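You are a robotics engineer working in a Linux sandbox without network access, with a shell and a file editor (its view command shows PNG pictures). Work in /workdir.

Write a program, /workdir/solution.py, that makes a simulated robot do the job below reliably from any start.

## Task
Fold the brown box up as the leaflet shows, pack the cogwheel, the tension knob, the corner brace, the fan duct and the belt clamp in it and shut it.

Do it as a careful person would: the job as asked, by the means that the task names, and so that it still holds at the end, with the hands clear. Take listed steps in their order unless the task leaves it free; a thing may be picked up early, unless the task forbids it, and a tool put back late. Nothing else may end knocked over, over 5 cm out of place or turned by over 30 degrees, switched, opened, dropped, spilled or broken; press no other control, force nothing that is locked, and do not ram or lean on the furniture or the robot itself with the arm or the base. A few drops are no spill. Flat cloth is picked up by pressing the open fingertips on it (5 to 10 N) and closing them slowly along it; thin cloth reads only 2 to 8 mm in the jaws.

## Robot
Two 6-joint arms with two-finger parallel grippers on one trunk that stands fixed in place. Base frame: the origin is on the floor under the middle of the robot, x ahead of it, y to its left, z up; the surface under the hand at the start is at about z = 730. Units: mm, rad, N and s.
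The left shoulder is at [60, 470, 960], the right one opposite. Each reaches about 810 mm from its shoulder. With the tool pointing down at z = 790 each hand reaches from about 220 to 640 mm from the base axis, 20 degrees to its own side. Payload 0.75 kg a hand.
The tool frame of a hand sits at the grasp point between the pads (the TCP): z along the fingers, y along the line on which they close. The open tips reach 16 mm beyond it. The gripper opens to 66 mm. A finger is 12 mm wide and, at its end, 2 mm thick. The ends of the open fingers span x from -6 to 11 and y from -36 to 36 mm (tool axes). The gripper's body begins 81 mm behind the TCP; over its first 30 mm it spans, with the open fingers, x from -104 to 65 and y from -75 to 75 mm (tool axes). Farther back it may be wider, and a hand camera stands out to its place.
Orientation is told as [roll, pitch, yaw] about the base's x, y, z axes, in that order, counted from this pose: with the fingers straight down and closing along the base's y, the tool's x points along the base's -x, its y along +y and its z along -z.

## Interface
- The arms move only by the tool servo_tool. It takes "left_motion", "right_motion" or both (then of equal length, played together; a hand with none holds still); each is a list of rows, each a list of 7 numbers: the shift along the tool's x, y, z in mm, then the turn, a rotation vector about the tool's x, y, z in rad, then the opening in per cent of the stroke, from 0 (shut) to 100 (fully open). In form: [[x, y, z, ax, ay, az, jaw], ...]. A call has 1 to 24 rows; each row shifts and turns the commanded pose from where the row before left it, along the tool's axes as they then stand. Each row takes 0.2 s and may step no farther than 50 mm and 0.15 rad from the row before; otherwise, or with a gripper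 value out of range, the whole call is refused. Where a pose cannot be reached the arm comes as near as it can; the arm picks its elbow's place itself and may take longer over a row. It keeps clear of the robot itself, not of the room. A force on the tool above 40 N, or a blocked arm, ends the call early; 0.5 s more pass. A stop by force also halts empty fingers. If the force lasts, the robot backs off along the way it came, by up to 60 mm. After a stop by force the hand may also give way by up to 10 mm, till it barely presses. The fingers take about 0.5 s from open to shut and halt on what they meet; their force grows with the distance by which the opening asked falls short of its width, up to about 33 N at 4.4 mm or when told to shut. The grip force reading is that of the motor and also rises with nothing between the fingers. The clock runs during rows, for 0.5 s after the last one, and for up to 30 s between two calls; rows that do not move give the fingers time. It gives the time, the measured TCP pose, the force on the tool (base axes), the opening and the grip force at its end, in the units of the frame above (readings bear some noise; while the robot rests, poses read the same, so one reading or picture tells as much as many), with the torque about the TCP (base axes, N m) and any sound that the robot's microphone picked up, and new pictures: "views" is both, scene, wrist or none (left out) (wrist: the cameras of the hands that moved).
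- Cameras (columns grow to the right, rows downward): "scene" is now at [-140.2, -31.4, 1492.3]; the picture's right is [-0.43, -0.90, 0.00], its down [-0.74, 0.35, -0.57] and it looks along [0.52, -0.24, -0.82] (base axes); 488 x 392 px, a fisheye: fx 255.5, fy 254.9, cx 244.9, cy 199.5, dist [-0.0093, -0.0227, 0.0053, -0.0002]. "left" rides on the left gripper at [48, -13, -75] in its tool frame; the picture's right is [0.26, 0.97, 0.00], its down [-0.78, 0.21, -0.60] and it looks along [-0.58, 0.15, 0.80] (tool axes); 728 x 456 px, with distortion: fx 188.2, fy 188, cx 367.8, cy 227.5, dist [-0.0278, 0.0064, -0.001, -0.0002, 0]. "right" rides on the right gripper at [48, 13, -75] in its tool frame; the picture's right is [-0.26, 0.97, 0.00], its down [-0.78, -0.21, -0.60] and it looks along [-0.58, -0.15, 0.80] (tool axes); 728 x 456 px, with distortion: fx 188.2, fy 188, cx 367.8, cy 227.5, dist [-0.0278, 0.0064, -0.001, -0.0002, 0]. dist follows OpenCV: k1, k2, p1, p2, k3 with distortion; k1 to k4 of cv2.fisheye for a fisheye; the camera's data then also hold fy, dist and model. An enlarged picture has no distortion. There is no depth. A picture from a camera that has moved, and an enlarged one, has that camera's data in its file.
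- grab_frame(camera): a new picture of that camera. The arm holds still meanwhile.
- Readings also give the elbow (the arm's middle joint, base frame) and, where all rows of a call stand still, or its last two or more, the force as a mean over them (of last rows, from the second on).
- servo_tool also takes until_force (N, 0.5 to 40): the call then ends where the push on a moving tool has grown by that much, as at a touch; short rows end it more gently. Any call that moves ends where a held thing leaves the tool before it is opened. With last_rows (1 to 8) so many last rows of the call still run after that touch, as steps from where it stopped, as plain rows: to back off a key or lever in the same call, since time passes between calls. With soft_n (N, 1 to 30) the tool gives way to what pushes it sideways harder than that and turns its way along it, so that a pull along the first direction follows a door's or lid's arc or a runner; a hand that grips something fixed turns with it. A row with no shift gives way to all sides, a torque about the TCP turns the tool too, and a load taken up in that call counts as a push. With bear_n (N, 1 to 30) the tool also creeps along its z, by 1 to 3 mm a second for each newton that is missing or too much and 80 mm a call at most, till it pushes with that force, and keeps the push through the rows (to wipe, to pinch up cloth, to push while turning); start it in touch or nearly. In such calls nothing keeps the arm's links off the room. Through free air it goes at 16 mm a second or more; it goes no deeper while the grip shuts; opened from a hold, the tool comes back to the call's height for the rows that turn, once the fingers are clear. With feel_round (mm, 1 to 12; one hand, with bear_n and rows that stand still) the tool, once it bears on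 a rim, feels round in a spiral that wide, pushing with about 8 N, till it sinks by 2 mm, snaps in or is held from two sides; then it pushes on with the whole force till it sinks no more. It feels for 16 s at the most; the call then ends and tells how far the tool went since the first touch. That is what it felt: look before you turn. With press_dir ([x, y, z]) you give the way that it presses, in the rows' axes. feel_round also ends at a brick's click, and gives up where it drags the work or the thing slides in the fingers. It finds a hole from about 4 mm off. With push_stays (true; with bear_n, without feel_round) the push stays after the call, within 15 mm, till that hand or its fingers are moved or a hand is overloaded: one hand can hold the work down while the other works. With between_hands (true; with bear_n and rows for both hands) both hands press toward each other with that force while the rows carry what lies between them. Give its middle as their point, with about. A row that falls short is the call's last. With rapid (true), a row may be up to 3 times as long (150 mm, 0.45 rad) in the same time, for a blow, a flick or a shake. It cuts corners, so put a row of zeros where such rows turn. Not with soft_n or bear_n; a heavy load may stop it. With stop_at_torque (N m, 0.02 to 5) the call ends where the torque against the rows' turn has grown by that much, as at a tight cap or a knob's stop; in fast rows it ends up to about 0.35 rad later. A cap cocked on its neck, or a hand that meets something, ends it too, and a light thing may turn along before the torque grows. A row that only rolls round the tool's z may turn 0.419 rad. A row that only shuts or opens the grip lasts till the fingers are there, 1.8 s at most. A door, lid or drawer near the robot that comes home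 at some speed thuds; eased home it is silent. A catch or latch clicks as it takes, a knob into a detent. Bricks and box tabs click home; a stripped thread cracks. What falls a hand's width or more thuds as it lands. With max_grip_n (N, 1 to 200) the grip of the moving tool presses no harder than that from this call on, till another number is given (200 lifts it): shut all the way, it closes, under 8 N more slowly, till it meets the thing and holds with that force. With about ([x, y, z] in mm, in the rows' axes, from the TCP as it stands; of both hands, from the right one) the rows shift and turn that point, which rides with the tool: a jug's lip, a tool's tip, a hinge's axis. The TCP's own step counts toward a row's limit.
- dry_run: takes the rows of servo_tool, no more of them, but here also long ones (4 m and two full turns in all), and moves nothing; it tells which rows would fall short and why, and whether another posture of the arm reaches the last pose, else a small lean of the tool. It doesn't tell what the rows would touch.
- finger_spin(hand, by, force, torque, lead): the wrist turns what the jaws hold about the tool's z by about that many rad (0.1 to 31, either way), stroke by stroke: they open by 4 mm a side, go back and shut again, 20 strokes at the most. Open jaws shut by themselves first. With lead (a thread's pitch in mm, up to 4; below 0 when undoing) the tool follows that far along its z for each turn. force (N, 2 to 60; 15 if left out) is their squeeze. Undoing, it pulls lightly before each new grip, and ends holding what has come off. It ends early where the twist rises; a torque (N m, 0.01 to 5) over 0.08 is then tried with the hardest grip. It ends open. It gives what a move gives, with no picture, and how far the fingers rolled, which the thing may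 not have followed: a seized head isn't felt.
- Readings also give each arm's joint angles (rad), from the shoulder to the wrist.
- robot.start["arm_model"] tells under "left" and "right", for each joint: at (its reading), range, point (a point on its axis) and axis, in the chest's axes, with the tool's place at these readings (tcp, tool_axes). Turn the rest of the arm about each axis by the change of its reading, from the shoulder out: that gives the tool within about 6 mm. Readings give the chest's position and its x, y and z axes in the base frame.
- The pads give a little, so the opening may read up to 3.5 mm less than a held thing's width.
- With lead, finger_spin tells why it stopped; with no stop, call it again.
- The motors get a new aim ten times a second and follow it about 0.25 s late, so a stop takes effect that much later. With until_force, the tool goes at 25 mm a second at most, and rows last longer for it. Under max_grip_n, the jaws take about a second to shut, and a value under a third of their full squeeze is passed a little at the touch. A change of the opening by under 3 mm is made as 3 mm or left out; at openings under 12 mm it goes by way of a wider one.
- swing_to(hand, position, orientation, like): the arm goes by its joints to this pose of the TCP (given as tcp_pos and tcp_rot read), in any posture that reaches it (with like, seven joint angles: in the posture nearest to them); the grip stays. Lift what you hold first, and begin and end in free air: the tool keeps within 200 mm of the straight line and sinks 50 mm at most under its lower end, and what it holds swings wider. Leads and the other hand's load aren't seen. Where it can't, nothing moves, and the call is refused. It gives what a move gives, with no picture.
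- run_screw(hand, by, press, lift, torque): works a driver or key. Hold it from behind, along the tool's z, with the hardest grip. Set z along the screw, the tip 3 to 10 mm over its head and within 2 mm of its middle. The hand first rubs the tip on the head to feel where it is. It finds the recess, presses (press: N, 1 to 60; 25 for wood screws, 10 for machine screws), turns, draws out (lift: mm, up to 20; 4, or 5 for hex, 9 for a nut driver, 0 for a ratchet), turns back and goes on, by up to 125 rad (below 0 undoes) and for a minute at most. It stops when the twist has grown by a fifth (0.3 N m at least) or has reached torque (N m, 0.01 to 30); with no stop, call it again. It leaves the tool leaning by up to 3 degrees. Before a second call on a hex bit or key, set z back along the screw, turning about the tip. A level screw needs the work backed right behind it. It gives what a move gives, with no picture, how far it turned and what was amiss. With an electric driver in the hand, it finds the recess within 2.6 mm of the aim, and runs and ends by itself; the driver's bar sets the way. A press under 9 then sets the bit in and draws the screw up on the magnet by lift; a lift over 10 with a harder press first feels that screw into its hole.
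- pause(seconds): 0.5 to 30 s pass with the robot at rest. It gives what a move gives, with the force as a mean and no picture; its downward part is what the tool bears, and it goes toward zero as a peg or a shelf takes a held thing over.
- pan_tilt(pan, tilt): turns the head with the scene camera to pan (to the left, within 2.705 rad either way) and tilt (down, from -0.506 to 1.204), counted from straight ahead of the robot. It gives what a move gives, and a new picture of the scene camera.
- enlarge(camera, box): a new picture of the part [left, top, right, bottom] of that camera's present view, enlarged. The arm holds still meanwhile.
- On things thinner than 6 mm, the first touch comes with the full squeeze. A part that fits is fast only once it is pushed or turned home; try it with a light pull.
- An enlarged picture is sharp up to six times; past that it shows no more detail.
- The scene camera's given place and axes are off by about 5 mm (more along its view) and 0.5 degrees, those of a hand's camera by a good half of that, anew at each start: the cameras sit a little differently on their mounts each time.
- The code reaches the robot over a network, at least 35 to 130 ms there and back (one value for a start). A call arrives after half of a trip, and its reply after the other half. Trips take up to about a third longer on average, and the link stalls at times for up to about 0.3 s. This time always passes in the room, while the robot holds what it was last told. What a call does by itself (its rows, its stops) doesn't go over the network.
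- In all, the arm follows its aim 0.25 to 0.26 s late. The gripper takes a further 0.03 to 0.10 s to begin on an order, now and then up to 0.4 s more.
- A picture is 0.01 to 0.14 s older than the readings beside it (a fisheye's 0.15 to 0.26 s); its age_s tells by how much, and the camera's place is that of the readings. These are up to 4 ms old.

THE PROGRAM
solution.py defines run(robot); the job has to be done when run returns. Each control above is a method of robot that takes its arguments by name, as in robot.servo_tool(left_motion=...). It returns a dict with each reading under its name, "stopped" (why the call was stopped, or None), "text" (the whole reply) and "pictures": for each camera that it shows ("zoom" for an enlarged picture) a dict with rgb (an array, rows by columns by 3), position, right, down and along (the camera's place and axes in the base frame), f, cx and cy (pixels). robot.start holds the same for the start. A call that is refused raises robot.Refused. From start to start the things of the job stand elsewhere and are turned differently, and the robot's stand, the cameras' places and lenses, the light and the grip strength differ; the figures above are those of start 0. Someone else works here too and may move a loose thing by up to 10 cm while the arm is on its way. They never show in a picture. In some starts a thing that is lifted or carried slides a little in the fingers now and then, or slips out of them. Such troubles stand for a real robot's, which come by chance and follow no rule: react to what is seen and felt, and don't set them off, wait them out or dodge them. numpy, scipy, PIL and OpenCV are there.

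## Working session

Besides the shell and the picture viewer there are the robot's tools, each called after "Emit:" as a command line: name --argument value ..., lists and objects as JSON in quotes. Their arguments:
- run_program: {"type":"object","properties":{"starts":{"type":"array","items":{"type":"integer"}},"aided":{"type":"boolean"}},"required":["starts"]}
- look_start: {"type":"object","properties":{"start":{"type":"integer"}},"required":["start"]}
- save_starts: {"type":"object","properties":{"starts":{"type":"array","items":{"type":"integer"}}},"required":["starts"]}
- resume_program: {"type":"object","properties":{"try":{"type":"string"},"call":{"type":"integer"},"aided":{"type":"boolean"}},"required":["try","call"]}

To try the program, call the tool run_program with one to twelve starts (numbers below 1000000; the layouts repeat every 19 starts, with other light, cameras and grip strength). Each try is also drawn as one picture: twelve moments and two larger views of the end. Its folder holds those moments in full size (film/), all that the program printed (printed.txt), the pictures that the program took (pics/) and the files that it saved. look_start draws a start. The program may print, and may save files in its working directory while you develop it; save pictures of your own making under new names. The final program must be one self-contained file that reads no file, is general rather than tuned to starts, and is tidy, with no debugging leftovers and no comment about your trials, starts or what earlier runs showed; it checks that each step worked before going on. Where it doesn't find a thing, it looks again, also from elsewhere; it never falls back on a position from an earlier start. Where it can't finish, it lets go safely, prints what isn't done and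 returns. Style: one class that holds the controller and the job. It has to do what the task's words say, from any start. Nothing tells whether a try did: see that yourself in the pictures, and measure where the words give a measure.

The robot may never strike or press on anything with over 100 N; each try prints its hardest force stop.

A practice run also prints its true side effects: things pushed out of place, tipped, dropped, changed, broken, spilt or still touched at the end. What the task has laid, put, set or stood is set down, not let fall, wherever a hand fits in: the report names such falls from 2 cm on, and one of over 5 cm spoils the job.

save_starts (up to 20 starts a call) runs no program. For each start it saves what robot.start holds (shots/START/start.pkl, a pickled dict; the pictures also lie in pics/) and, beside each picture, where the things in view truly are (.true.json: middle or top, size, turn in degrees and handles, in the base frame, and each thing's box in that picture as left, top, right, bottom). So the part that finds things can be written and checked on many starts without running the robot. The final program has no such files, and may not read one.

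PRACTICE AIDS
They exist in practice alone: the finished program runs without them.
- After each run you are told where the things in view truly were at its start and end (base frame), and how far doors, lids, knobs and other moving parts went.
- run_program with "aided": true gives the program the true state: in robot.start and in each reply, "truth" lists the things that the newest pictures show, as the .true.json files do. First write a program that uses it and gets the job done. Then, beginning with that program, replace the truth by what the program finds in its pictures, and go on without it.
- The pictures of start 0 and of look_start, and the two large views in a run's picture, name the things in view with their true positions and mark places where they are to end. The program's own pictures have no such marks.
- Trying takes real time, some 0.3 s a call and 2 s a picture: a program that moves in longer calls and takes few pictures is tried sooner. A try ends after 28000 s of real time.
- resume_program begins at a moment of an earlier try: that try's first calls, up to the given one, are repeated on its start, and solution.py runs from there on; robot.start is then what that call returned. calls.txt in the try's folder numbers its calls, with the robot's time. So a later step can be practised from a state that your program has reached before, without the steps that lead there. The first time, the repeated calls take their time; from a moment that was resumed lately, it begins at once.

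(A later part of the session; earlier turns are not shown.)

```bash
cd /workdir; cat src/head.py src/ctl.py
```

```text
"""Folds the flat brown box as its leaflet shows, packs five parts in it and shuts it."""
from contextlib import suppress
from itertools import product

import cv2
import numpy as np
from scipy.ndimage import gaussian_filter1d
from scipy.spatial import cKDTree
from scipy.spatial.transform import Rotation

cv2.setNumThreads(1)

# ---- the robot (mm, rad; joints: waist, shoulder, elbow, forearm roll, wrist pitch, wrist roll)
HANDS = ("right", "left")
SIDE = {"right": 1, "left": -1}
UPPER_ARM, ELBOW_KINK, FOREARM, HAND_LENGTH = 305.85, 0.196, 300.0, 200.0
JOINT_LOW = np.array([-3.05, -1.81, 0.3, -3.05, -1.83, -3.05])
JOINT_HIGH = np.array([3.05, 1.22, 3.1, 3.05, 2.19, 3.05])
JOINT_STIFFNESS = np.array([120.0, 200, 230, 50, 50, 20])     # N m / rad
DOWN = np.diag([-1.0, 1.0, -1.0])
STROKE, TIP = 66.0, 16.0
TABLE = 730.0
PLATE_EDGE, PLATE_TOP = 190.0, 840.0                          # the robot's own mounting plate, with a margin
LEAFLET_FOOT = 535.0                                          # a leaning leaflet may stand from here on
HAND_HULL = np.array([(x, y, z) for x in (-35, 27) for y in (-78, 78) for z in (-72, -105)]
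                     + [(58, 0, -70), (-107, 20, -88), (-107, -20, -88), (-107, 0, -130)], float)
OPEN_FINGER = np.array([(x, y, 18) for x in (-8, 14) for y in (31, 39)] + [(x, y, -40) for x in (-30, 27) for y in (31, 80)], float)
X, Y, Z = np.eye(3)
DEG = np.pi / 180

# ---- the blank, lying flat: x across it, y toward the front wall, z up from the table
CARD = 3.0


def both_sides(name, parent, hinge, axis, outline):
    """The far (+x) panel and its mirror image, the near (-x) one."""
    return {name + s: (parent + s if parent == "side" else parent, (k * hinge[0], hinge[1]),
                       (axis[0], k * axis[1]), [(k * x, y) for x, y in outline])
            for s, k in (("+", 1), ("-", -1))}


def across(*half):
    return list(half) + [(-x, y) for x, y in reversed(half)]


# name: (parent, point on the crease, axis of the fold, outline)
PANELS = {
    "base": (None, (0, 0), (1, 0), across((86.5, -81.5), (86.5, 81.5))),
    **both_sides("side", "base", (86.5, 0), (0, -1), [(86.5, -78), (131.5, -78), (131.5, 78.3), (86.5, 78.3)]),
    **both_sides("front ear", "side", (0, 78.3), (1, 0),
                 [(89.5, 78.3), (129.5, 78.3), (129.5, 118), (120, 137), (89.5, 137)]),
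    **both_sides("back ear", "side", (0, -78), (-1, 0),
                 [(89.5, -78), (129.5, -78), (129.5, -109.5), (120, -130), (89.5, -130)]),
    "front": ("base", (0, 81.5), (1, 0), across((87, 81.5), (87, 126.6))),
    "top": ("front", (0, 126.6), (1, 0), across((84, 126.6), (84, 133.4))),
    "inner": ("top", (0, 133.4), (1, 0),
              across((83.5, 133.4), (80.5, 176), (64, 176), (62, 179.5), (32, 179.5), (30, 176))),
    "back": ("base", (0, -81.5), (-1, 0), across((87, -81.5), (87, -127))),
    "lid": ("back", (0, -127), (-1, 0), across((82, -127), (82, -279))),
    **both_sides("wing", "lid", (82, 0), (0, -1),
                 [(82, -132), (95, -140), (107, -153), (118.5, -172), (118.5, -257), (82, -270)]),
    "flap": ("lid", (0, -279), (-1, 0), across((77, -279), (66, -315))),
}
# the panels that are lifted from the table: the middle of the crease and the length to the free edge
FLAPS = {"side+": ((86.5, 0), 45), "side-": ((-86.5, 0), 45), "wing+": ((82, -215), 36.5),
         "wing-": ((-82, -215), 36.5), "flap": ((0, -279), 36), "inner": ((0, 130), 46)}
# the dark creases, slits and slots of the flat blank: (from, to, width)
DARK_LINES = [((-25, 81.5), (25, 81.5), 5), ((-84, -81.5), (84, -81.5), 5), ((-80, 130), (80, 130), 11),
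              ((-80, -126.3), (80, -126.3), 6), ((-76, -278), (76, -278), 5)] + [
    ((k * a[0], a[1]), (k * b[0], b[1]), w) for k in (1, -1) for a, b, w in (
        ((86.5, -76), (86.5, 76), 5), ((90, 78.4), (129, 78.4), 5), ((90, -78), (129, -78), 5),
        ((81.6, -134), (81.6, -268), 5), ((88.3, 80), (88.3, 126), 2.5), ((88.3, -80), (88.3, -126), 2.5),
        ((31, 75.2), (64, 75.2), 3.5))]

# for each panel the points to look at, and from which side
LOOKOUTS = {"side": [((128, 0), (1, 0))], "wing": [((115, -215), (1, 0))], "flap": [((0, -312), (0, -1))],
            "front ear": [((0, 120), (0, 1))], "back ear": [((0, -120), (0, -1))],
            "inner": [((0, 165), (0, 1)), ((0, 40), (0, -1))], "base": [], "back": [((0, -40), (0, 1))], "lid": [((0, 85), (0, 1))]}
# where the box is slid to, so that the arms reach what they work on: (x, y) of its middle
NEAR_EDGE_SPOT, EAR_SPOT, INNER_SPOT, FRONT_SPOT = (390, -162), (365, -185), (335, -130), (335, -10)
WING_SPOT, BACK_SPOT, PACKING_SPOT = (335, -100), (325, -108), (335, -10)
PLACES_IN_BOX = [(48, -32), (-48, -32), (48, 26), (-48, 26), (0, -3)]


# ---- the parts
def prism(outline, height):
    return [(x, y, z) for x, y in outline for z in (0, height)]


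def disc(radius, height):
    return prism([(radius * np.cos(a), radius * np.sin(a)) for a in np.arange(24) * 15 * DEG], height)


# name: (colour as shares of red, green and blue, with the wood's as white; corners;
#        grips as (x, y, heading of the closing line, width))
PARTS = {
    "cogwheel": ((0.10, 0.27, 0.63), disc(20.5, 11) + disc(8, 17), [(0, 0, a, 40) for a in range(0, 180, 15)]),
    "tension knob": ((0.64, 0.15, 0.21), disc(17, 17), [(0, 0, a, 33) for a in range(0, 180, 15)]),
    "corner brace": ((0.18, 0.47, 0.35), prism([(-20, -20), (20, -20), (20, -12), (-12, 20), (-20, 20)], 18),
                     [(0, -15, 0, 40), (-15, 0, 90, 40)]),
    "fan duct": ((0.57, 0.34, 0.09), prism([(-19, -20), (19, -20), (19, 1), (11, 20), (-11, 20), (-19, 1)], 17),
                 [(0, -8, 0, 38), (0, 0, 90, 40)]),
    "belt clamp": ((0.42, 0.44, 0.14), prism(across((21, -12), (21, 12)), 17), [(0, 0, 90, 24), (0, 0, 0, 42)]),
}
WOOD, GREY = (0.333, 0.333, 0.333), (0.24, 0.31, 0.45)
PART_GRIP = 20


class Unfinished(Exception):
    """A step could not be done."""


class Stopped(Exception):
    """A motion was cut short, or can't be made."""


def vec(*v):
    return np.array(v, float)


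def unit(v):
    return v / np.linalg.norm(v, axis=-1, keepdims=True)


def turn(v):
    """The rotation matrix of a rotation vector."""
    return cv2.Rodrigues(np.asarray(v, float))[0]


def rotvec(R):
    return Rotation.from_matrix(R).as_rotvec()


def frame(R=None, p=(0, 0, 0)):
    T = np.eye(4)
    T[:3, 3] = p
    if R is not None:
        T[:3, :3] = R
    return T


def apply(T, points):
    return np.asarray(points, float) @ T[:3, :3].T + T[:3, 3]


def about(point, v):
    """The motion that turns by the rotation vector v about a point."""
    R = turn(v)
    return frame(R, point - R @ point)


def blend(A, B, s):
    return frame(A[:3, :3] @ turn(s * rotvec(A[:3, :3].T @ B[:3, :3])), A[:3, 3] + s * (B[:3, 3] - A[:3, 3]))


def on_table(x, y, yaw=0.0):
    return frame(turn(Z * yaw), (x, y, TABLE))


def raised(T, height):
    return frame(p=Z * height) @ T


def shoulder(hand):
    return vec(60, -470 * SIDE[hand], 960)


def chain(hand, q):
    """The tool's pose, and each joint's axis and a point on it."""
    s, root = SIDE[hand], shoulder(hand)
    waist = turn(Z * s * q[0])
    elbow = root + waist @ vec(np.sin(q[1] + ELBOW_KINK), 0, np.cos(q[1] + ELBOW_KINK)) * UPPER_ARM
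    fore = waist @ turn(Y * (q[1] + q[2]))
    wrist = elbow + fore[:, 2] * FOREARM
    rolled = fore @ turn(Z * s * q[3])
    R = rolled @ turn(Y * q[4]) @ turn(Z * s * q[5])
    axes = np.array([s * Z, waist[:, 1], waist[:, 1], s * fore[:, 2], rolled[:, 1], s * R[:, 2]])
    return frame(R, wrist + R[:, 2] * HAND_LENGTH), axes, np.array([root, root, elbow, wrist, wrist, wrist])


def solve_joints(hand, T, like):
    """The joint angles for a tool pose that lie nearest to `like`, or None beyond reach."""
    s = SIDE[hand]
    w = T[:3, 3] - T[:3, 2] * HAND_LENGTH - shoulder(hand)
    c = (w @ w - UPPER_ARM ** 2 - FOREARM ** 2) / (2 * UPPER_ARM * FOREARM)
    if abs(c) > 1:
        return None
    waist, bend = np.arctan2(w[1], w[0]), np.arccos(c)
    lift = np.arctan2(np.hypot(w[0], w[1]), w[2]) - np.arctan2(FOREARM * np.sin(bend), UPPER_ARM + FOREARM * c)
    M = (turn(Z * waist) @ turn(Y * (lift + bend))).T @ T[:3, :3]
    options = []
    for k in (1, -1):
        q = vec(s * waist, lift - ELBOW_KINK, bend + ELBOW_KINK, s * np.arctan2(k * M[1, 2], k * M[0, 2]),
                k * np.arccos(np.clip(M[2, 2], -1, 1)), s * np.arctan2(k * M[2, 1], -k * M[2, 0]))
        options.append(q)
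    return min(options, key=lambda q: abs(q[3] - like[3]) + abs(q[4] - like[4]))


def gravity(hand, q):
    """The torque (N m) that the arm's weight puts on each joint."""
    T, axes, at = chain(hand, q)
    load = np.zeros(6)
    for mass, centre, last in ((0.8, (at[0] + at[2]) / 2, 2), (0.7, (at[2] + at[3]) / 2, 3),
                               (0.9, at[3] + T[:3, 2] * 80, 5)):
        arm = centre - at[:last]
        load[:last] += mass * 9.81e-3 * (arm[:, 0] * axes[:last, 1] - arm[:, 1] * axes[:last, 0])
    return load


def tool_pose(tip, along, closing, style=(1, 0)):
    """The pose with the point between the fingertips at `tip`, the fingers `along` and closing as told.

    A style rolls the hand half round (-1) and tilts it about the closing line."""
    flip, tilt = style
    z = unit(np.asarray(along, float))
    y = unit(closing - z * (closing @ z))
    R = turn(y * tilt) @ np.array([np.cross(flip * y, z), flip * y, z]).T
    return frame(R, tip - z * 6 * abs(np.sin(tilt)) - R[:, 2] * TIP)


def panel_frames(angles):
    """Each panel's motion from the flat blank, for the given crease angles."""
    frames = {"base": np.eye(4)}
    for name, (parent, point, axis, _) in PANELS.items():
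        if parent:
            frames[name] = frames[parent] @ about(vec(*point, CARD / 2), vec(*axis, 0) * angles.get(name, 0))
    return frames


def front_angles(front, fold, top=None):
    """The three creases of the front; unless told, the first crease takes the most of a fold over the wall's top."""
    top = np.interp(fold / DEG, (0, 40, 125), (0, 12, 90)) * DEG if top is None else top
    return {"front": front, "top": top, "inner": fold - top}


def on_lid(back, lid, y, clear=0.0):
    """(y, z) in the box of a point of the lid, or that far outside it."""
    return apply(panel_frames({"back": back, "lid": lid})["lid"], (0, y, -clear))[1:]


def underside(radius, angle):
    """The point (x, z) on the outer face of a flap, this far from its crease."""
    return vec(radius * np.cos(angle) + CARD / 2 * np.sin(angle), CARD / 2 * (1 - np.cos(angle)) + radius * np.sin(angle))


def camera_pose(picture):
    u, _, vt = np.linalg.svd(np.array([picture["right"], picture["down"], picture["along"]], float).T)
    return frame(u @ vt, picture["position"])


def project(picture, pose, points):
    """The pixels of points for a camera at `pose`; points out of its field land far outside."""
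    c = (np.asarray(points, float) - pose[:3, 3]) @ pose[:3, :3]
    depth = np.maximum(c[..., 2], 1e-3)
    x, y = c[..., 0] / depth, c[..., 1] / depth
    r2 = np.clip(x * x + y * y, 1e-12, 9)
    k = picture.get("dist")
    if picture.get("model") == "radial":
        g = 1 + r2 * (k[0] + r2 * (k[1] + r2 * k[4]))
        x, y = x * g + 2 * k[2] * x * y + k[3] * (r2 + 2 * x * x), y * g + k[2] * (r2 + 2 * y * y) + 2 * k[3] * x * y
    elif picture.get("model") == "fisheye":
        t = np.arctan(np.sqrt(r2))
        g = t * (1 + k[0] * t ** 2 + k[1] * t ** 4 + k[2] * t ** 6 + k[3] * t ** 8) / np.sqrt(r2)
        x, y = x * g, y * g
    pixels = np.stack([x * picture["f"] + picture["cx"], y * picture.get("fy", picture["f"]) + picture["cy"]], -1)
    return np.where((r2 < 9)[..., None], pixels, -1e4)


def sample(image, pixels):
    flat = pixels.reshape(len(pixels), -1, 2).astype(np.float32)
    return cv2.remap(image, flat, None, cv2.INTER_LINEAR).reshape(pixels.shape[:-1] + image.shape[2:])


def brown_shades(picture):
    """The log brightness of a picture, and where it shows card or wood."""
    rgb = picture["rgb"].astype(np.float32)
    r, g, b = rgb.transpose(2, 0, 1)
    grey = rgb.mean(2)
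    brown = ((r > b * 1.15) & (r < g * 1.55) & (r > g) & (grey > 45)).astype(np.uint8)
    brown = cv2.erode(cv2.morphologyEx(brown, cv2.MORPH_CLOSE, np.ones((7, 7))), np.ones((5, 5)))
    return np.log(grey + 5), brown.astype(np.float32)


def table_grid(low, high, step, height):
    x, y = np.meshgrid(*(np.arange(a, b, step) for a, b in zip(low, high)), indexing="ij")
    return np.stack([x, y, np.full_like(x, TABLE + height, float)], -1)


def colour_map(view, grid, dimmest=0.55, sheen=0.0):
    """What each point of a grid looks like: a part (by its number), wood (5) or anything else (6).

    Bright points may be paler than a part's colour by the share `sheen`."""
    picture = view[0]
    wood = np.median(picture["rgb"][brown_shades(picture)[1] > 0], axis=0)
    rgb = sample(np.float32(picture["rgb"] / wood), project(*view, grid))
    shares, light = rgb / (rgb.sum(2, keepdims=True) + 1e-6), rgb.mean(2)

    def distance(colour, paler=0.0):
        return ((shares - np.float32(vec(*colour) * (1 - paler) + vec(*GREY) * paler)) ** 2).sum(2)

    distances = [np.min([distance(c, k) + (light < 1.6 * k) for k in np.arange(0, sheen + 0.01, 0.25)], axis=0)
                 for c, _, _ in PARTS.values()]
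    nearest = np.argmin(distances + [distance(WOOD), distance(GREY)], axis=0)
    return np.where(light > np.where(nearest == 5, dimmest, 0.17), nearest, 6)


def blobs(mask, grid, least):
    """The outlines, on the grid's plane, of the patches of a mask that cover at least so many square mm."""
    mask = cv2.morphologyEx(np.uint8(mask), cv2.MORPH_OPEN, np.ones((3, 3)))
    mask = cv2.morphologyEx(mask, cv2.MORPH_CLOSE, np.ones((5, 5)))
    cell = (grid[1, 0, 0] - grid[0, 0, 0]) ** 2
    return [grid[c[:, 0, 1], c[:, 0, 0], :2] for c in cv2.findContours(mask, cv2.RETR_EXTERNAL, cv2.CHAIN_APPROX_SIMPLE)[0]
            if cv2.contourArea(c) * cell > least]


def fit_part(corners, outline, view):
    """The misfit (mm) and the pose of a part whose silhouette on the table has that outline."""
    eye = view[1][:3, 3]
    blur = 1.3 * np.linalg.norm(eye - (*outline[0], TABLE)) / view[0]["f"]
    ways = np.array([turn(Z * a)[:2, 0] for a in np.arange(36) * 10 * DEG])
    yaws = np.arange(0, 360, 2) * DEG
    turned = np.array([corners @ turn(Z * a).T for a in yaws])
    scale = ((eye[2] - TABLE) / (eye[2] - TABLE - turned[..., 2]))[..., None]
    seen, at = (outline @ ways.T).max(0) + blur, np.tile(outline.mean(0), (len(yaws), 1))
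    for _ in range(4):
        misfit = seen - ((eye[:2] + (turned[..., :2] + at[:, None] - eye[:2]) * scale) @ ways.T).max(1)
        at += misfit @ ways * 2 / len(ways) / scale.mean()
    misfit = np.sqrt((misfit ** 2).mean(1))
    best = misfit.argmin()
    return misfit[best], on_table(*at[best], yaws[best])


def depth_in(polygon, point):
    """How far a point lies inside a polygon; below zero outside."""
    return cv2.pointPolygonTest(polygon, (float(point[0]), float(point[1])), True)

class BoxPacker:
    """The controller of both arms and the job."""

    def __init__(self, robot):
        self.robot = robot
        self.now = robot.start
        self.rng = np.random.default_rng(0)
        self.errors = {h: np.zeros(18) for h in HANDS}     # joint zeros, camera mount, arm mount
        self.scene_error = np.eye(4)
        self.aim = {h: self.joints(h) for h in HANDS}      # joint readings wanted
        self.sent = {}                                     # tool poses commanded
        self.unsure = set()                                # hands whose command a stop has reset
        self.way = {h: np.zeros(6) for h in HANDS}         # the way each joint last moved, -1 to 1
        self.gap = {h: STROKE for h in HANDS}
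        self.grip = {h: 200 for h in HANDS}
        self.push = {h: np.zeros(3) for h in HANDS}        # the force that each fingertip is to exert
        self.plain = dict(robot.start["pictures"])         # an unenlarged picture of each camera
        self.in_tool = {h: self.camera_in_tool(h, self.plain[h]) for h in HANDS}
        self.clicks = 0
        self.box = np.eye(4)
        self.angles = dict.fromkeys(PANELS, 0.0)
        self.parts = {}                                    # name: (pose, grips)
        self.stowed = {}                                   # name: where the part lies in the box
        self.clutter = np.zeros((0, 3))                    # (x, y, colour) of all that lies on the table
        self.others = np.zeros((0, 3))                     # the same of the things that aren't part of the job

    # ---- the arms

    def joints(self, hand):
        return np.array(self.now[hand + "_joint angles"], float)[[0, 1, 3, 4, 5, 6]]

    def mount(self, hand):
        e = self.errors[hand]
        return frame(p=e[12:15]) @ about(shoulder(hand), e[15:])

    def pose_at(self, hand, q):
        """Where the tool truly is at these joint readings."""
        return self.mount(hand) @ chain(hand, q + self.errors[hand][:6])[0]

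    def pose(self, hand):
        return self.pose_at(hand, self.joints(hand))

    def joints_for(self, hand, T, like=vec(0, 0, 0, 0, 1, 0)):
        """The joint readings at which the tool truly is at T, or None if the arm can't get there."""
        zeros = self.errors[hand][:6]
        q = solve_joints(hand, np.linalg.inv(self.mount(hand)) @ T, like)
        if q is None or (q - zeros < JOINT_LOW + 0.03).any() or (q - zeros > JOINT_HIGH - 0.03).any():
            return None
        return q - zeros

    def command(self, hand, q, way):
        """The pose to ask for so that the soft joints, moving that way, come to rest at q."""
        load = gravity(hand, q)
        sag = vec(0, 0.005 + 0.0028 * load[1], 0.005, 0.0115 * load[3] - 0.001, 0.0128 * load[4], 0)
        friction = vec(0.0025, 0.0087 + 0.0014 * abs(load[1]), 0.0076, 0.0015, 0.002, 0.0025)
        return chain(hand, q - sag + way * friction)[0]

    def strained(self, hand, q, push):
        """The joint angles to aim for so that the fingertips, held at q, exert that force."""
        T, axes, at = chain(hand, q)
        return q + np.cross(axes, apply(T, Z * TIP) - at) @ push / 1000 / JOINT_STIFFNESS

    def swing(self, hand, q):
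        """Goes to q through free air; this also tells for certain what pose is commanded."""
        self.way[hand] = np.clip((q - self.joints(hand)) / 0.01, -1, 1)
        T = self.command(hand, q, self.way[hand])
        angles = Rotation.from_matrix(T[:3, :3] @ DOWN).as_euler("xyz")
        self.now = self.robot.swing_to(hand=hand, position=T[:3, 3].tolist(), orientation=angles.tolist(),
                                       like=np.insert(q, 2, 0).tolist())
        self.aim[hand], self.sent[hand], self.push[hand] = q, T, np.zeros(3)
        self.unsure.discard(hand)

    def play(self, tracks, grip=200, **options):
        """Plays {hand: [(joints, gap, push), ...]}, one entry for each 0.2 s, squeezing with `grip` N at most."""
        if any(self.grip[h] != grip for h in tracks):
            options["max_grip_n"] = grip
            self.grip.update(dict.fromkeys(tracks, grip))
        count = max(map(len, tracks.values()))
        rows = {h: [] for h in tracks}
        for i in range(count):
            steps, parts = {}, 1
            for h, track in tracks.items():
                q, gap, push = track[min(i, len(track) - 1)]
                goal = self.strained(h, q, push)
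                self.way[h] = np.clip(self.way[h] + (goal - self.strained(h, self.aim[h], self.push[h])) / 0.002, -1, 1)
                T = self.command(h, goal, self.way[h] * max(0, 1 - np.linalg.norm(push) / 10))
                step = np.linalg.inv(self.sent[h]) @ T
                parts = max(parts, int(np.linalg.norm(step[:3, 3]) / 49) + 1,
                            int(np.linalg.norm(rotvec(step[:3, :3])) / 0.148) + 1)
                steps[h] = step
                self.aim[h], self.sent[h], self.gap[h], self.push[h] = q, T, gap, push
            for h, step in steps.items():
                for k in range(parts):
                    part = np.linalg.inv(blend(np.eye(4), step, k / parts)) @ blend(np.eye(4), step, (k + 1) / parts)
                    rows[h].append([*part[:3, 3].tolist(), *rotvec(part[:3, :3]).tolist(),
                                    float(np.clip(100 * self.gap[h] / STROKE, 0, 100))])
        total = len(next(iter(rows.values())))
        for first in range(0, total, 24):
            self.now = self.robot.servo_tool(**{h + "_motion": r[first:first + 24] for h, r in rows.items()}, **options)
            self.clicks += self.now["text"].partition("heard:")[2].partition("\n")[0].count("click")
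            if self.now["stopped"] or "out of reach" in self.now["text"]:
                for h in HANDS:
                    self.aim[h], self.way[h], self.push[h] = self.joints(h), np.zeros(6), np.zeros(3)
                    self.sent[h] = self.command(h, self.aim[h], self.way[h])
                    self.unsure.add(h)
                raise Stopped(self.now["stopped"] or "out of reach")
            if any(self.push[h].any() and (self.pose_at(h, self.aim[h]) - self.pose(h))[2, 3] > 8 for h in HANDS if h not in tracks):
                raise Stopped("the box has slid from under the hand that held it")

    def track(self, hand, waypoints, speed):
        """Joint steps along straight lines through [(pose, gap[, push]), ...] at `speed` mm/s."""
        q, gap, push = self.aim[hand], self.gap[hand], self.push[hand]
        T, steps = self.pose_at(hand, q), []
        for goal, new_gap, *force in waypoints:
            new_gap, new_push = gap if new_gap is None else new_gap, force[0] if force else np.zeros(3)
            length = max(np.linalg.norm(goal[:3, 3] - T[:3, 3]), abs(new_gap - gap) / 2,
                         np.linalg.norm(new_push - push) * speed / 40,
                         np.linalg.norm(rotvec(T[:3, :3].T @ goal[:3, :3])) * max(80, speed * 1.5))
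            n = max(1, int(np.ceil(length / (0.2 * speed) - 0.05)))
            for i in range(1, n + 1):
                last, q = q, self.joints_for(hand, blend(T, goal, i / n), q)
                if q is None:
                    raise Stopped(f"the {hand} arm does not reach")
                parts = int(abs(q - last).max() / 0.2) + 1
                steps += [(last + (q - last) * k / parts, new_gap and gap + (new_gap - gap) * i / n, push + (new_push - push) * i / n)
                          for k in range(1, parts + 1)]
            T, gap, push = goal, new_gap, new_push
        return steps

    def move(self, hand, waypoints, speed=150, rest=0, **options):
        steps = self.track(hand, waypoints, speed)
        self.play({hand: steps + steps[-1:] * rest}, **options)

    def over_lid(self, hand, q):
        """The joint angles q or, if the raised lid is in the hand's way there, those of a pose above it."""
        T, edges = self.pose_at(hand, q), self.outline(self.box)
        x, y, z = (edges[edges[:, 2] > TABLE + 70] - apply(T, Z * TIP)).T
        lift = max(z + 30 - 1.2 * np.maximum(np.hypot(x, y) - 55, 0), default=0)
        higher = self.joints_for(hand, raised(T, lift), q) if lift > 0 else None
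        return q if higher is None else higher

    def travel(self, hand, T, gap=None, **options):
        """Goes to T by turning the joints evenly."""
        if hand in self.unsure:
            with suppress(self.robot.Refused):
                self.swing(hand, self.aim[hand])
        start, goal = self.aim[hand], self.joints_for(hand, T)
        if goal is None:
            raise Stopped(f"the {hand} arm does not reach")
        poses = [chain(hand, start + (goal - start) * s)[0] for s in np.linspace(0, 1, 9)]
        n = int(8 * max(max(np.linalg.norm(a[:3, 3] - b[:3, 3]) / 42, np.linalg.norm(rotvec(a[:3, :3].T @ b[:3, :3])) / 0.135)
                        for a, b in zip(poses, poses[1:]))) + 1
        path = [self.over_lid(hand, start + (goal - start) * i / n) for i in range(1, n)] + [goal] * 2
        self.play({hand: [(q, self.gap[hand] if gap is None else gap, np.zeros(3)) for q in path]}, **options)
        if np.linalg.norm((self.pose(hand) - T)[:3, 3]) > 9:
            self.swing(hand, goal)

    def park_pose(self, hand):
        return frame(DOWN, (330, -400 * SIDE[hand], 1030))

    def park(self, hands=HANDS):
        """Lifts the hands clear of the box and takes them out of the scene camera's view."""
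        for hand in hands:
            T = self.pose_at(hand, self.aim[hand])
            if np.linalg.norm(T[:3, 3] - self.park_pose(hand)[:3, 3]) > 40:
                for height in np.arange(TABLE + 110 - T[2, 3], 10, -20):
                    if self.joints_for(hand, raised(T, height)) is not None:
                        self.move(hand, [(raised(T, height), None)])
                        break
                self.travel(hand, self.park_pose(hand), STROKE)

    def strain_of(self, hand, poses, wrist=0.4, floor=8):
        """How awkward a path is for the arm: near its limits or a straight wrist, near the table or what stands round it."""
        q, cost = vec(0, 0, 0, 0, 1, 0), 0
        for T in poses:
            last, q = q, self.joints_for(hand, T, q)
            if q is None or (T is not poses[0] and abs(q - last).max() > 2.2):
                return np.inf
            x, _, z = apply(T, HAND_HULL).T
            joints = 8 * max(wrist - q[4], 0) + 8 * max(0.6 - q[2], 0) + 4 * max(abs(q[5]) - 2.5, 0) + 0.03 * abs(q[5])
            room = max(np.minimum(PLATE_EDGE - x, PLATE_TOP - z).max(), TABLE + floor - z.min(), 0)
            leaflet = max((x - 0.7 * (z - TABLE)).max() - LEAFLET_FOOT, 0)
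            cost = max(cost, joints + 0.2 * room + 0.003 * leaflet)
        return cost

    def easiest(self, hand, path, tilts=(0, 10, -10, 20, -20, 30, -30), wrist=0.4):
        """The style (half roll of the hand, tilt about its closing line) in which path(style) suits the arm best."""
        styles = [(flip, tilt * DEG) for tilt in tilts for flip in (1, -1)]
        costs = [self.strain_of(hand, path(style), wrist) + abs(style[1]) for style in styles]
        if min(costs) == np.inf:
            raise Stopped(f"the {hand} arm does not reach")
        return styles[np.argmin(costs)]

    def back_off(self, hand):
        """Lets go of whatever the fingers hold and draws them out; if that fails, first away from the other hand."""
        self.gap[hand] = gap = min(max(self.now[hand + "_width"] + 6, 16), STROKE)
        for aside in (0, 0, 60):
            T = frame(p=-aside * SIDE[hand] * Y) @ self.pose(hand) @ frame(p=-6 * Z)
            with suppress(Stopped, self.robot.Refused):
                self.move(hand, [(T, gap), (raised(T, 35) @ frame(p=-24 * Z), gap)], 80)
                return

    def attempt(self, step, *args):
        """Runs a step and tells whether it ran to its end; if not, the hands let go."""
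        try:
            step(*args)
            return True
        except (Stopped, self.robot.Refused):
            for hand in HANDS:
                if self.pose(hand)[2, 3] < TABLE + 250:
                    self.back_off(hand)
            return False
```

```bash
cd /workdir; cat src/fold.py src/roll.py
```

```text
    # ---- folding

    def angle(self, name):
        """How far a crease is folded; for the inner wall, its double crease."""
        return self.angles[name] + (self.angles["top"] if name == "inner" else 0)

    def panel(self, name, **angles):
        """Where a panel of the flat blank now is."""
        return self.box @ panel_frames({**self.angles, **angles})[name]

    def crease(self, name):
        """A frame at the middle of a flap's crease: x toward its free edge when flat, z up."""
        out = np.cross(Z, vec(*PANELS[name][2], 0))
        return self.box @ frame(np.array([out, np.cross(Z, out), Z]).T, (*FLAPS[name][0], 0))

    @staticmethod
    def astride(crease, outer, lean, gap, style):
        """The pose with the fingers across a crease, the outer fingertip at (x, z), leaning inward."""
        closing = vec(np.cos(lean), 0, np.sin(lean))
        return crease @ tool_pose(vec(outer[0], 0, outer[1]) - closing * gap / 2, np.cross(Y, closing), closing, style)

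    def lever(self, name, most, extra=0):
        """Raises a low flap: one fingertip holds the blank down while the other lifts the flap by its edge."""
        hand, length, start = "right", FLAPS[name][1], self.angle(name)
        crease = self.crease(name) @ frame(p=(-3, 0, 0))
        inner = vec(-min(60 - length, 20), CARD)
        reach = underside(length, start) - inner
        overlap = reach[1] + reach[0] * CARD / np.hypot(*reach)

        def lean(angle):
            reach = underside(length, angle) - inner
            return np.arctan2(reach[1], reach[0]) - np.arcsin(overlap / np.hypot(*reach))

        def at(angle, style):
            gap = np.sqrt(((underside(length, angle) - inner) ** 2).sum() - overlap ** 2)
            return self.astride(crease, inner + gap * vec(np.cos(lean(angle)), np.sin(lean(angle))), lean(angle), gap, style), gap

        end = max(a for a in np.linspace(start, most, 60) if lean(a) < 32 * DEG)
        style = self.easiest(hand, lambda style: [frame(p=12 * crease[:3, 0]) @ at(start, style)[0]]
                             + [at(a, style)[0] for a in np.linspace(start, end, 3)], wrist=0.2)
        gap = at(start, style)[1]

        def outside(x, z):
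            return self.astride(crease, (inner[0] + gap + x, z), -0.1, gap, style), gap

        self.travel(hand, *outside(9, 60))
        self.move(hand, [outside(9, 6)], rest=1)
        self.move(hand, [outside(9, -0.5)], 20, rest=1)
        crease = raised(crease, np.clip(self.pose(hand)[2, 3] - outside(9, 0)[0][2, 3], -1, 3))
        self.move(hand, [outside(9, 0.6), outside(0, 0.3)], 25, rest=1)
        T = raised(at(start, style)[0], -0.5)
        self.move(hand, [(T, gap), (T, gap), (T, gap, -5 * Z), (T, gap, -17 * Z)], 25, rest=2)
        press = -(17 + 5 * extra + np.clip(22 - self.now[hand + "_wrist_force"][2], 0, 10)) * Z - 2 * crease[:3, 0]
        self.move(hand, [at(start, style) + (press,)])
        self.play({hand: [(self.aim[hand], max(gap - 12, 0), press)] * 3}, grip=13 + 3 * extra)
        # the jaws need time to take up the slack as the outer fingertip leaves the table
        way = [at(start + (end - start) * s ** 3, style) for s in np.linspace(0.15, 1, 44)]
        self.move(hand, [(T, max(gap - 12, 0), press) for T, gap in way], 40, grip=13 + 3 * extra)
        self.now = self.robot.pause(seconds=5)
        self.move(hand, [(at(end, style)[0], self.now[hand + "_width"], press / 4)], rest=1, grip=3)
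        self.back_off(hand)

    def draw(self, name):
        """Draws the blank outward with a fingertip against the slope of a raised flap."""
        crease = self.crease(name)
        style = self.easiest("right", lambda style: [self.astride(crease, (x, 5), 0, 0, style) for x in (0, 50)])
        low, far = (self.astride(crease, (x, CARD + 1), 0, 0, style) for x in (0, 50))
        self.travel("right", raised(low, 60), 0)
        self.move("right", [(raised(low, 8), 0)], 100)
        self.move("right", [(low, 0), (low, 0, -2 * Z), (far, 0, -2 * Z), (raised(far, 50), 0)], 40)

    def scoop(self, name, style):
        """Closes the fingers on a raised flap and so sets it upright; tells how far from the crease the tips are."""
        hand, length, start, crease = "right", FLAPS[name][1], self.angle(name), self.crease(name)
        bite = min(underside(length, start)[1] - 4.5, 16)

        def at(angle, before=0, beyond=0):
            edge = underside(length, angle)
            height = edge[1] - bite
            inner = (height - CARD / 2) / np.tan(angle) - CARD / 2 / np.sin(angle)
            gap = max(edge[0] - inner, CARD) + before + beyond
            return self.astride(crease, (max(edge[0], inner + CARD) + beyond, height), 0, gap, style), gap

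        T, gap = at(start, 9, 7)
        self.travel(hand, raised(T, 55), gap)
        self.move(hand, [(T, gap)], 80, rest=1)
        self.move(hand, [(at(a)[0], (at(a)[1] - 6) * (at(a)[1] > 19), -np.interp(a / DEG, (40, 60), (0, 4)) * Z)
                         for a in np.linspace(start, np.pi / 2, 8)], 25, rest=2)
        return length - bite

    def tip_over(self, name, style, radius, peak):
        """Bends a pinched flap over to `peak`, holds it till it has set, and lets go of it upright."""
        hand, crease, steep = "right", self.crease(name), 133 * DEG

        def at(angle, push=5):
            lean = min(angle, steep) - np.pi / 2
            gap = CARD + 10 * np.tan(angle - np.pi / 2 - lean)
            return self.astride(crease, underside(radius, angle), lean, gap, style), 0, -push * Z

        def reached():
            x, _, z = apply(np.linalg.inv(crease) @ self.pose(hand), (0, style[0] * self.now[hand + "_width"] / 2, TIP))
            return np.arctan2(z - CARD / 2, x) + np.arcsin(CARD / 2 / radius)

        self.move(hand, [at(a) for a in np.linspace(np.pi / 2, min(peak, steep), 5)[1:]], 50, rest=1)
        if peak > steep:
            self.move(hand, [at(steep, 10)])
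            push = 14
            for _ in range(4):
                self.move(hand, [at(peak, push)], 20, rest=2, grip=8)
                missing = (peak - reached()) / DEG
                if missing < 1.5 or push >= 28:
                    break
                push = min(push + 2 + 0.8 * missing, 28)
        self.now = self.robot.pause(seconds=14)
        self.move(hand, [at(a) for a in np.linspace(min(peak, steep), 95 * DEG, 4)], 50)
        T = at(95 * DEG)[0]
        self.move(hand, [(T, 18), (T, 18), (T @ frame(p=(0, 0, -40)), 18)], 80)

    def stand_up(self, name, peak):
        crease, length = self.crease(name), FLAPS[name][1]
        style = self.easiest("right", lambda style: [self.astride(crease, tip, lean * DEG, gap, style) for tip, lean, gap in (
            ((length + 3, 5), 0, 50), ((2, 22), 0, 3), ((-10, 20), 22, 3), ((-18, 15), 43, 5))])
        self.tip_over(name, style, self.scoop(name, style), peak)

    def turn_ear(self, name, peak):
        """Pinches an ear from above, turns it in to `peak`, holds it till it has set and lets go."""
        hand, start, push = "right", self.angle(name), -6 * Z
        _, (_, y), axis, _ = PANELS[name]
        k = 1 if name[-1] == "+" else -1

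        def at(angle, style, bearing=0):
            T = self.panel(name, **{name: angle}) @ tool_pose(vec(k * 116, y + axis[0] * 30, CARD / 2), -k * X, Z, style)
            return about(apply(T, Z * 8), self.box[:3, 0] * axis[0] * bearing * DEG) @ T

        def path(style):
            above = [at(a, style) @ frame(p=(0, 0, -45)) for a in (start, np.pi / 2)]
            return [above[0], *(at(a, style) for a in np.linspace(start, peak, 6)), above[1]]

        if min(self.strain_of(hand, path((flip, 0))) for flip in (1, -1)) > 2.5:
            peak = min(peak, start + 125 * DEG)                      # the wrist can't roll all the way at once
        style = self.easiest(hand, path)
        T = at(start, style)
        self.travel(hand, T @ frame(p=(0, 0, -45)), 26)
        self.move(hand, [(T, 26)], 80, rest=1)
        self.move(hand, [(T, 0), (T, 0), (T, 0), (T, 0, push)], 40)
        # a slight twist presses the box's other end on the table, so that it doesn't turn along
        self.move(hand, [(at(a, style, 5), 0, push) for a in np.linspace(start, peak, 9)], 50, rest=1)
        self.now = self.robot.pause(seconds=14)
        self.move(hand, [(at(a, style), 0, push) for a in np.linspace(peak, 92 * DEG, 4)[1:]], 60)
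        T = at(92 * DEG, style)
        self.move(hand, [(T, 0), (T, 18), (T, 18), (T @ frame(p=(0, 0, -40)), 18)], 80)

    def shift(self, goal):
        """Slides the box to `goal` by its far side wall."""
        hand, push = "right", -3 * Z

        def at(s, style, x=86.5):
            return blend(self.box, goal, s) @ tool_pose(vec(x, 0, 27), -Z, X, style)

        style = self.easiest(hand, lambda style: [at(s, style) for s in (0, 0.5, 1)])
        T, end = at(0, style), at(1, style)
        self.travel(hand, raised(at(0, style, 92), 60), 50)
        self.move(hand, [(at(0, style, 92), 50)], 80, rest=1)
        self.move(hand, [(T, 24), (T, 0), (T, 0), (T, 0), (T, 0, push)], 40)
        self.move(hand, [(at(s, style), 0, push) for s in np.linspace(0, 1, 5)[1:]], 60, rest=1)
        self.box = goal
        self.move(hand, [(end, 30), (end, 30), (raised(end, 60), 30)], 100)

    def in_box(self, y, z, lean, style=(1, 0), x=0):
        """A pose over the box, closing across it and leaning toward its front."""
        return self.box @ tool_pose(vec(x, y, z), vec(0, -np.sin(lean), -np.cos(lean)), X, style)

    def pin(self, hand, T, gap, force):
        """Sets the fingertips down at T and leaves them pressing."""
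        self.travel(hand, raised(T, 70), gap)
        self.move(hand, [(raised(T, 8), gap)], 100)
        self.move(hand, [(T, gap), (T, gap, -force * Z)], 30, rest=3)

    def unpin(self, hand):
        T = self.pose_at(hand, self.aim[hand])
        self.move(hand, [(T, None), (T @ frame(p=-70 * Z), None)], 100)

    def press(self, y, z, force):
        """Presses on the box from above with both fingertips, wide apart."""
        style = self.easiest("right", lambda style: [self.in_box(y, z + up, 0, style) for up in (0, 70)], tilts=(0, 10, -10, 20, -20))
        self.pin("right", self.in_box(y, z, 0, style), 60, force)
        self.unpin("right")

    def front_crease(self):
        return self.box @ frame(np.array([Y, -X, Z]).T, (0, 81.5, 0))

    @staticmethod
    def on_inner(front, fold, y):
        """(x, z) from the front crease of a point on the inner wall's outer face."""
        return apply(panel_frames(front_angles(front, fold))["inner"], (0, y, 0))[1:] - (81.5, 0)

    def lift_front(self):
        """Gets a finger under the raised edge of the inner wall and bends the front wall up with it."""
        hand, crease, gap = "left", self.front_crease(), 56
        edge = self.on_inner(self.angle("front"), self.angle("inner"), 176)
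        arc = [self.on_inner(a * DEG, 22 * DEG, 156) for a in np.linspace(25, 92, 8)]
        style = self.easiest(hand, lambda style: [self.astride(crease, tip, -40 * DEG, gap, style) for tip in (edge, arc[4], arc[-1])])

        def at(tip):
            return self.astride(crease, tip, -40 * DEG, gap, style), gap

        self.pin("right", self.in_box(-40, CARD, -0.5), 8, 24)
        self.travel(hand, *at((edge[0] + 15, 60)))
        self.move(hand, [at((edge[0] + 10, 8))], rest=1)
        self.move(hand, [at((edge[0] + 8, 1.5)) + (-3 * Z,), at((edge[0] - 0.8 * edge[1] - 2, 1.5))], 25, rest=1)
        self.move(hand, [at((edge[0] - 17, max(22, edge[1] + 5)))], 30)
        self.move(hand, [at(tip) for tip in arc if tip[1] > edge[1]], 40)
        self.now = self.robot.pause(seconds=4)
        self.move(hand, [at(arc[5]), at(arc[3]), at((90, 70)), at((100, 120))], 60)
        self.unpin("right")

    def follow(self, hand, waypoints):
        """Goes through [(pose, gap, push), ...] against a resistance, aiming the farther ahead the more the tool trails."""
        ahead = np.zeros(3)
        for T, gap, push in waypoints:
            for _ in range(3):
                self.move(hand, [(frame(p=ahead) @ T, gap, push)], 30, rest=1)
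                missing = apply(T - self.pose(hand), Z * TIP)
                ahead = np.clip(ahead + 0.7 * missing, -9, 9)
                if np.linalg.norm(missing) < 3:
                    break
        return ahead

    def over_front(self, outer, lean, gap, force=0, slant=0):
        """A waypoint with the left fingers across the front wall, the outer tip at (x, z), pushing down and inward."""
        crease = self.front_crease() @ frame(p=-57 * Y)
        push = -force * (np.cos(slant * DEG) * Z + np.sin(slant * DEG) * crease[:3, 0])
        return self.astride(crease, outer, lean * DEG, gap, (1, 0)), gap, push

    def outer_tip(self):
        return apply(np.linalg.inv(self.front_crease()) @ self.pose("left"), (0, self.now["left_width"] / 2, TIP))[::2]

    def hold_side(self, push):
        """Holds the far side upright with the right hand, which keeps the box in place and stops the front wall."""
        side = self.in_box(-38, 24, -35 * DEG, x=86.5)
        self.travel("right", raised(side, 60), 40)
        self.move("right", [(side, 40)], 80, rest=1)
        self.move("right", [(side, 0), (side, 0), (side, 0), (side, 0, self.box[:3, :3] @ push)], 40)

    def leave_side(self):
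        side = self.pose_at("right", self.aim["right"])
        self.move("right", [(side, 0), (side, 30), (side, 30), (side @ frame(p=-110 * Z), 30)], 100)

    def bend_top(self):
        """Sets the front wall upright and bends the inner wall in over its top.

        The fingertip bears close to the double crease, so that the first crease folds even if it is the stiffer one."""
        start, fold, gap = self.angle("front"), self.angle("inner"), 50
        way = [self.on_inner(a, fold, 143) for a in (start - 16 * DEG, *np.linspace(start, np.pi / 2, 4))]
        self.hold_side(vec(0, 6, -18))
        self.travel("left", *self.over_front(way[0] + (15, 45), -35, gap)[:2])
        self.move("left", [self.over_front(way[0], -35, gap)], 80)
        self.move("left", [self.over_front(tip, -35, gap) for tip in way[1:]], 40, rest=1)
        force, swept = 9, -np.inf
        for _ in range(24):
            tip = self.outer_tip()
            last, swept, radius = swept, np.arctan2(-tip[0], tip[1] - 46.5) / DEG, np.hypot(tip[0], tip[1] - 46.5)
            force += np.interp(swept - last, (3, 12, 25), (2.5, 0, -1.5))
            if swept > 106 or force > 33:
                break
            slant = np.clip(75 - swept - 3 * (radius - 17), 5, 50)
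            self.move("left", [self.over_front(tip, np.interp(swept, (20, 100), (-35, 5)), gap, force, slant)], 30, rest=1)
        self.now = self.robot.pause(seconds=8)
        self.move("left", [self.over_front(tip, lean, gap) for tip, lean in (
            (tip, 0), ((-9, 62), -15), ((15, 68), -35), ((35, 77), -35), ((45, 125), -35))], 50)
        self.leave_side()

    def sweep_inner(self):
        """Sweeps the inner wall down with the inner fingertip; tells how far below its aim the hand had to be sent."""
        start, fold = self.angle("front"), self.angle("inner")

        def at(front, fold, force=0):
            y = np.interp(fold / DEG, (100, 150), (155, 168))
            tip = self.on_inner(front, fold, y) + (2 * max(np.cos(fold), 0), 0)
            outer = self.on_inner(front, 0, 126.6)[0] + np.interp(fold / DEG, (120, 150), (12, 7))
            lean = np.interp((front + fold) / DEG, (90, 180, 244), (-35, -15, -3))
            gap = np.clip((outer - tip[0]) / np.cos(lean * DEG), 14, 62)
            return self.over_front(tip + gap * vec(np.cos(lean * DEG), np.sin(lean * DEG)), lean, gap,
                                   force * 27 / (y - 128), max(90 - fold / DEG, 0))

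        first, gap, _ = at(start - 16 * DEG, fold)
        self.travel("left", frame(p=15 * self.box[:3, 1] + 45 * Z) @ first, gap)
        self.move("left", [(first, gap)], 80)
        self.move("left", [at(a, fold) for a in np.linspace(start, np.pi / 2, 4)], 40)
        return self.follow("left", [at(np.pi / 2, b, 8.5) for b in np.linspace(fold, 152 * DEG, 7)[1:]])[2]

    def squeeze_inner(self, lower):
        """Squeezes the inner wall against the front wall; where its tabs jam on the floor, with a deeper hold."""
        for force in (0, 12, 16, 20):
            with suppress(Stopped):
                if force:
                    self.move("left", [self.over_front((3, 5), 0, 34, force)], 25, rest=3)
                    self.move("left", [self.over_front((3, self.outer_tip()[1]), 0, 34)])
                z, push = (self.outer_tip()[1], 0) if force else (13 + lower, 6)
                self.move("left", [(self.over_front((1.5, z), 0, 10)[0], 0, -push * Z)], 25, rest=4)
            if self.now["left_width"] < 11:
                T = self.over_front((1.5, min(self.outer_tip()[1], 13)), 0, 10)[0]
                self.move("left", [(T, 0, -19 * Z)], 40, rest=2, grip=11)
                return
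        raise Stopped("the inner wall does not close")

    def seat_tabs(self):
        """Rocks the pinch inward, so that the inner fingertip drags the inner wall down till its tabs click home."""
        inner = self.outer_tip() - (9, 0)
        T, gap, _ = self.over_front(inner + (9, 0), 0, 9)
        for lean in (6, 12, 18, 22):
            across = vec(np.cos(lean * DEG), np.sin(lean * DEG))
            wider = across @ (9, 48 - inner[1])
            rocked = self.over_front(inner + wider * across, lean, wider)[0]
            if self.clicks < 2 and self.joints_for("left", rocked) is not None:
                T, gap = rocked, wider
                self.move("left", [(T, 0, -23 * Z)], 12, rest=4)
        self.move("left", [(T, gap + 12, -8 * Z)], 20, rest=2)

    def roll_front(self):
        """Rolls the inner wall down with the left hand and gets its tabs into their slots."""
        self.hold_side(vec(0, 0, -10))
        try:
            self.squeeze_inner(self.sweep_inner())
            self.leave_side()
            self.seat_tabs()
        finally:                                                     # the fingers open wide, as the inner wall may spring up
            z = self.outer_tip()[1]
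            self.move("left", [self.over_front((8, z + up), 0, STROKE) for up in (4, 70)], 60)
```

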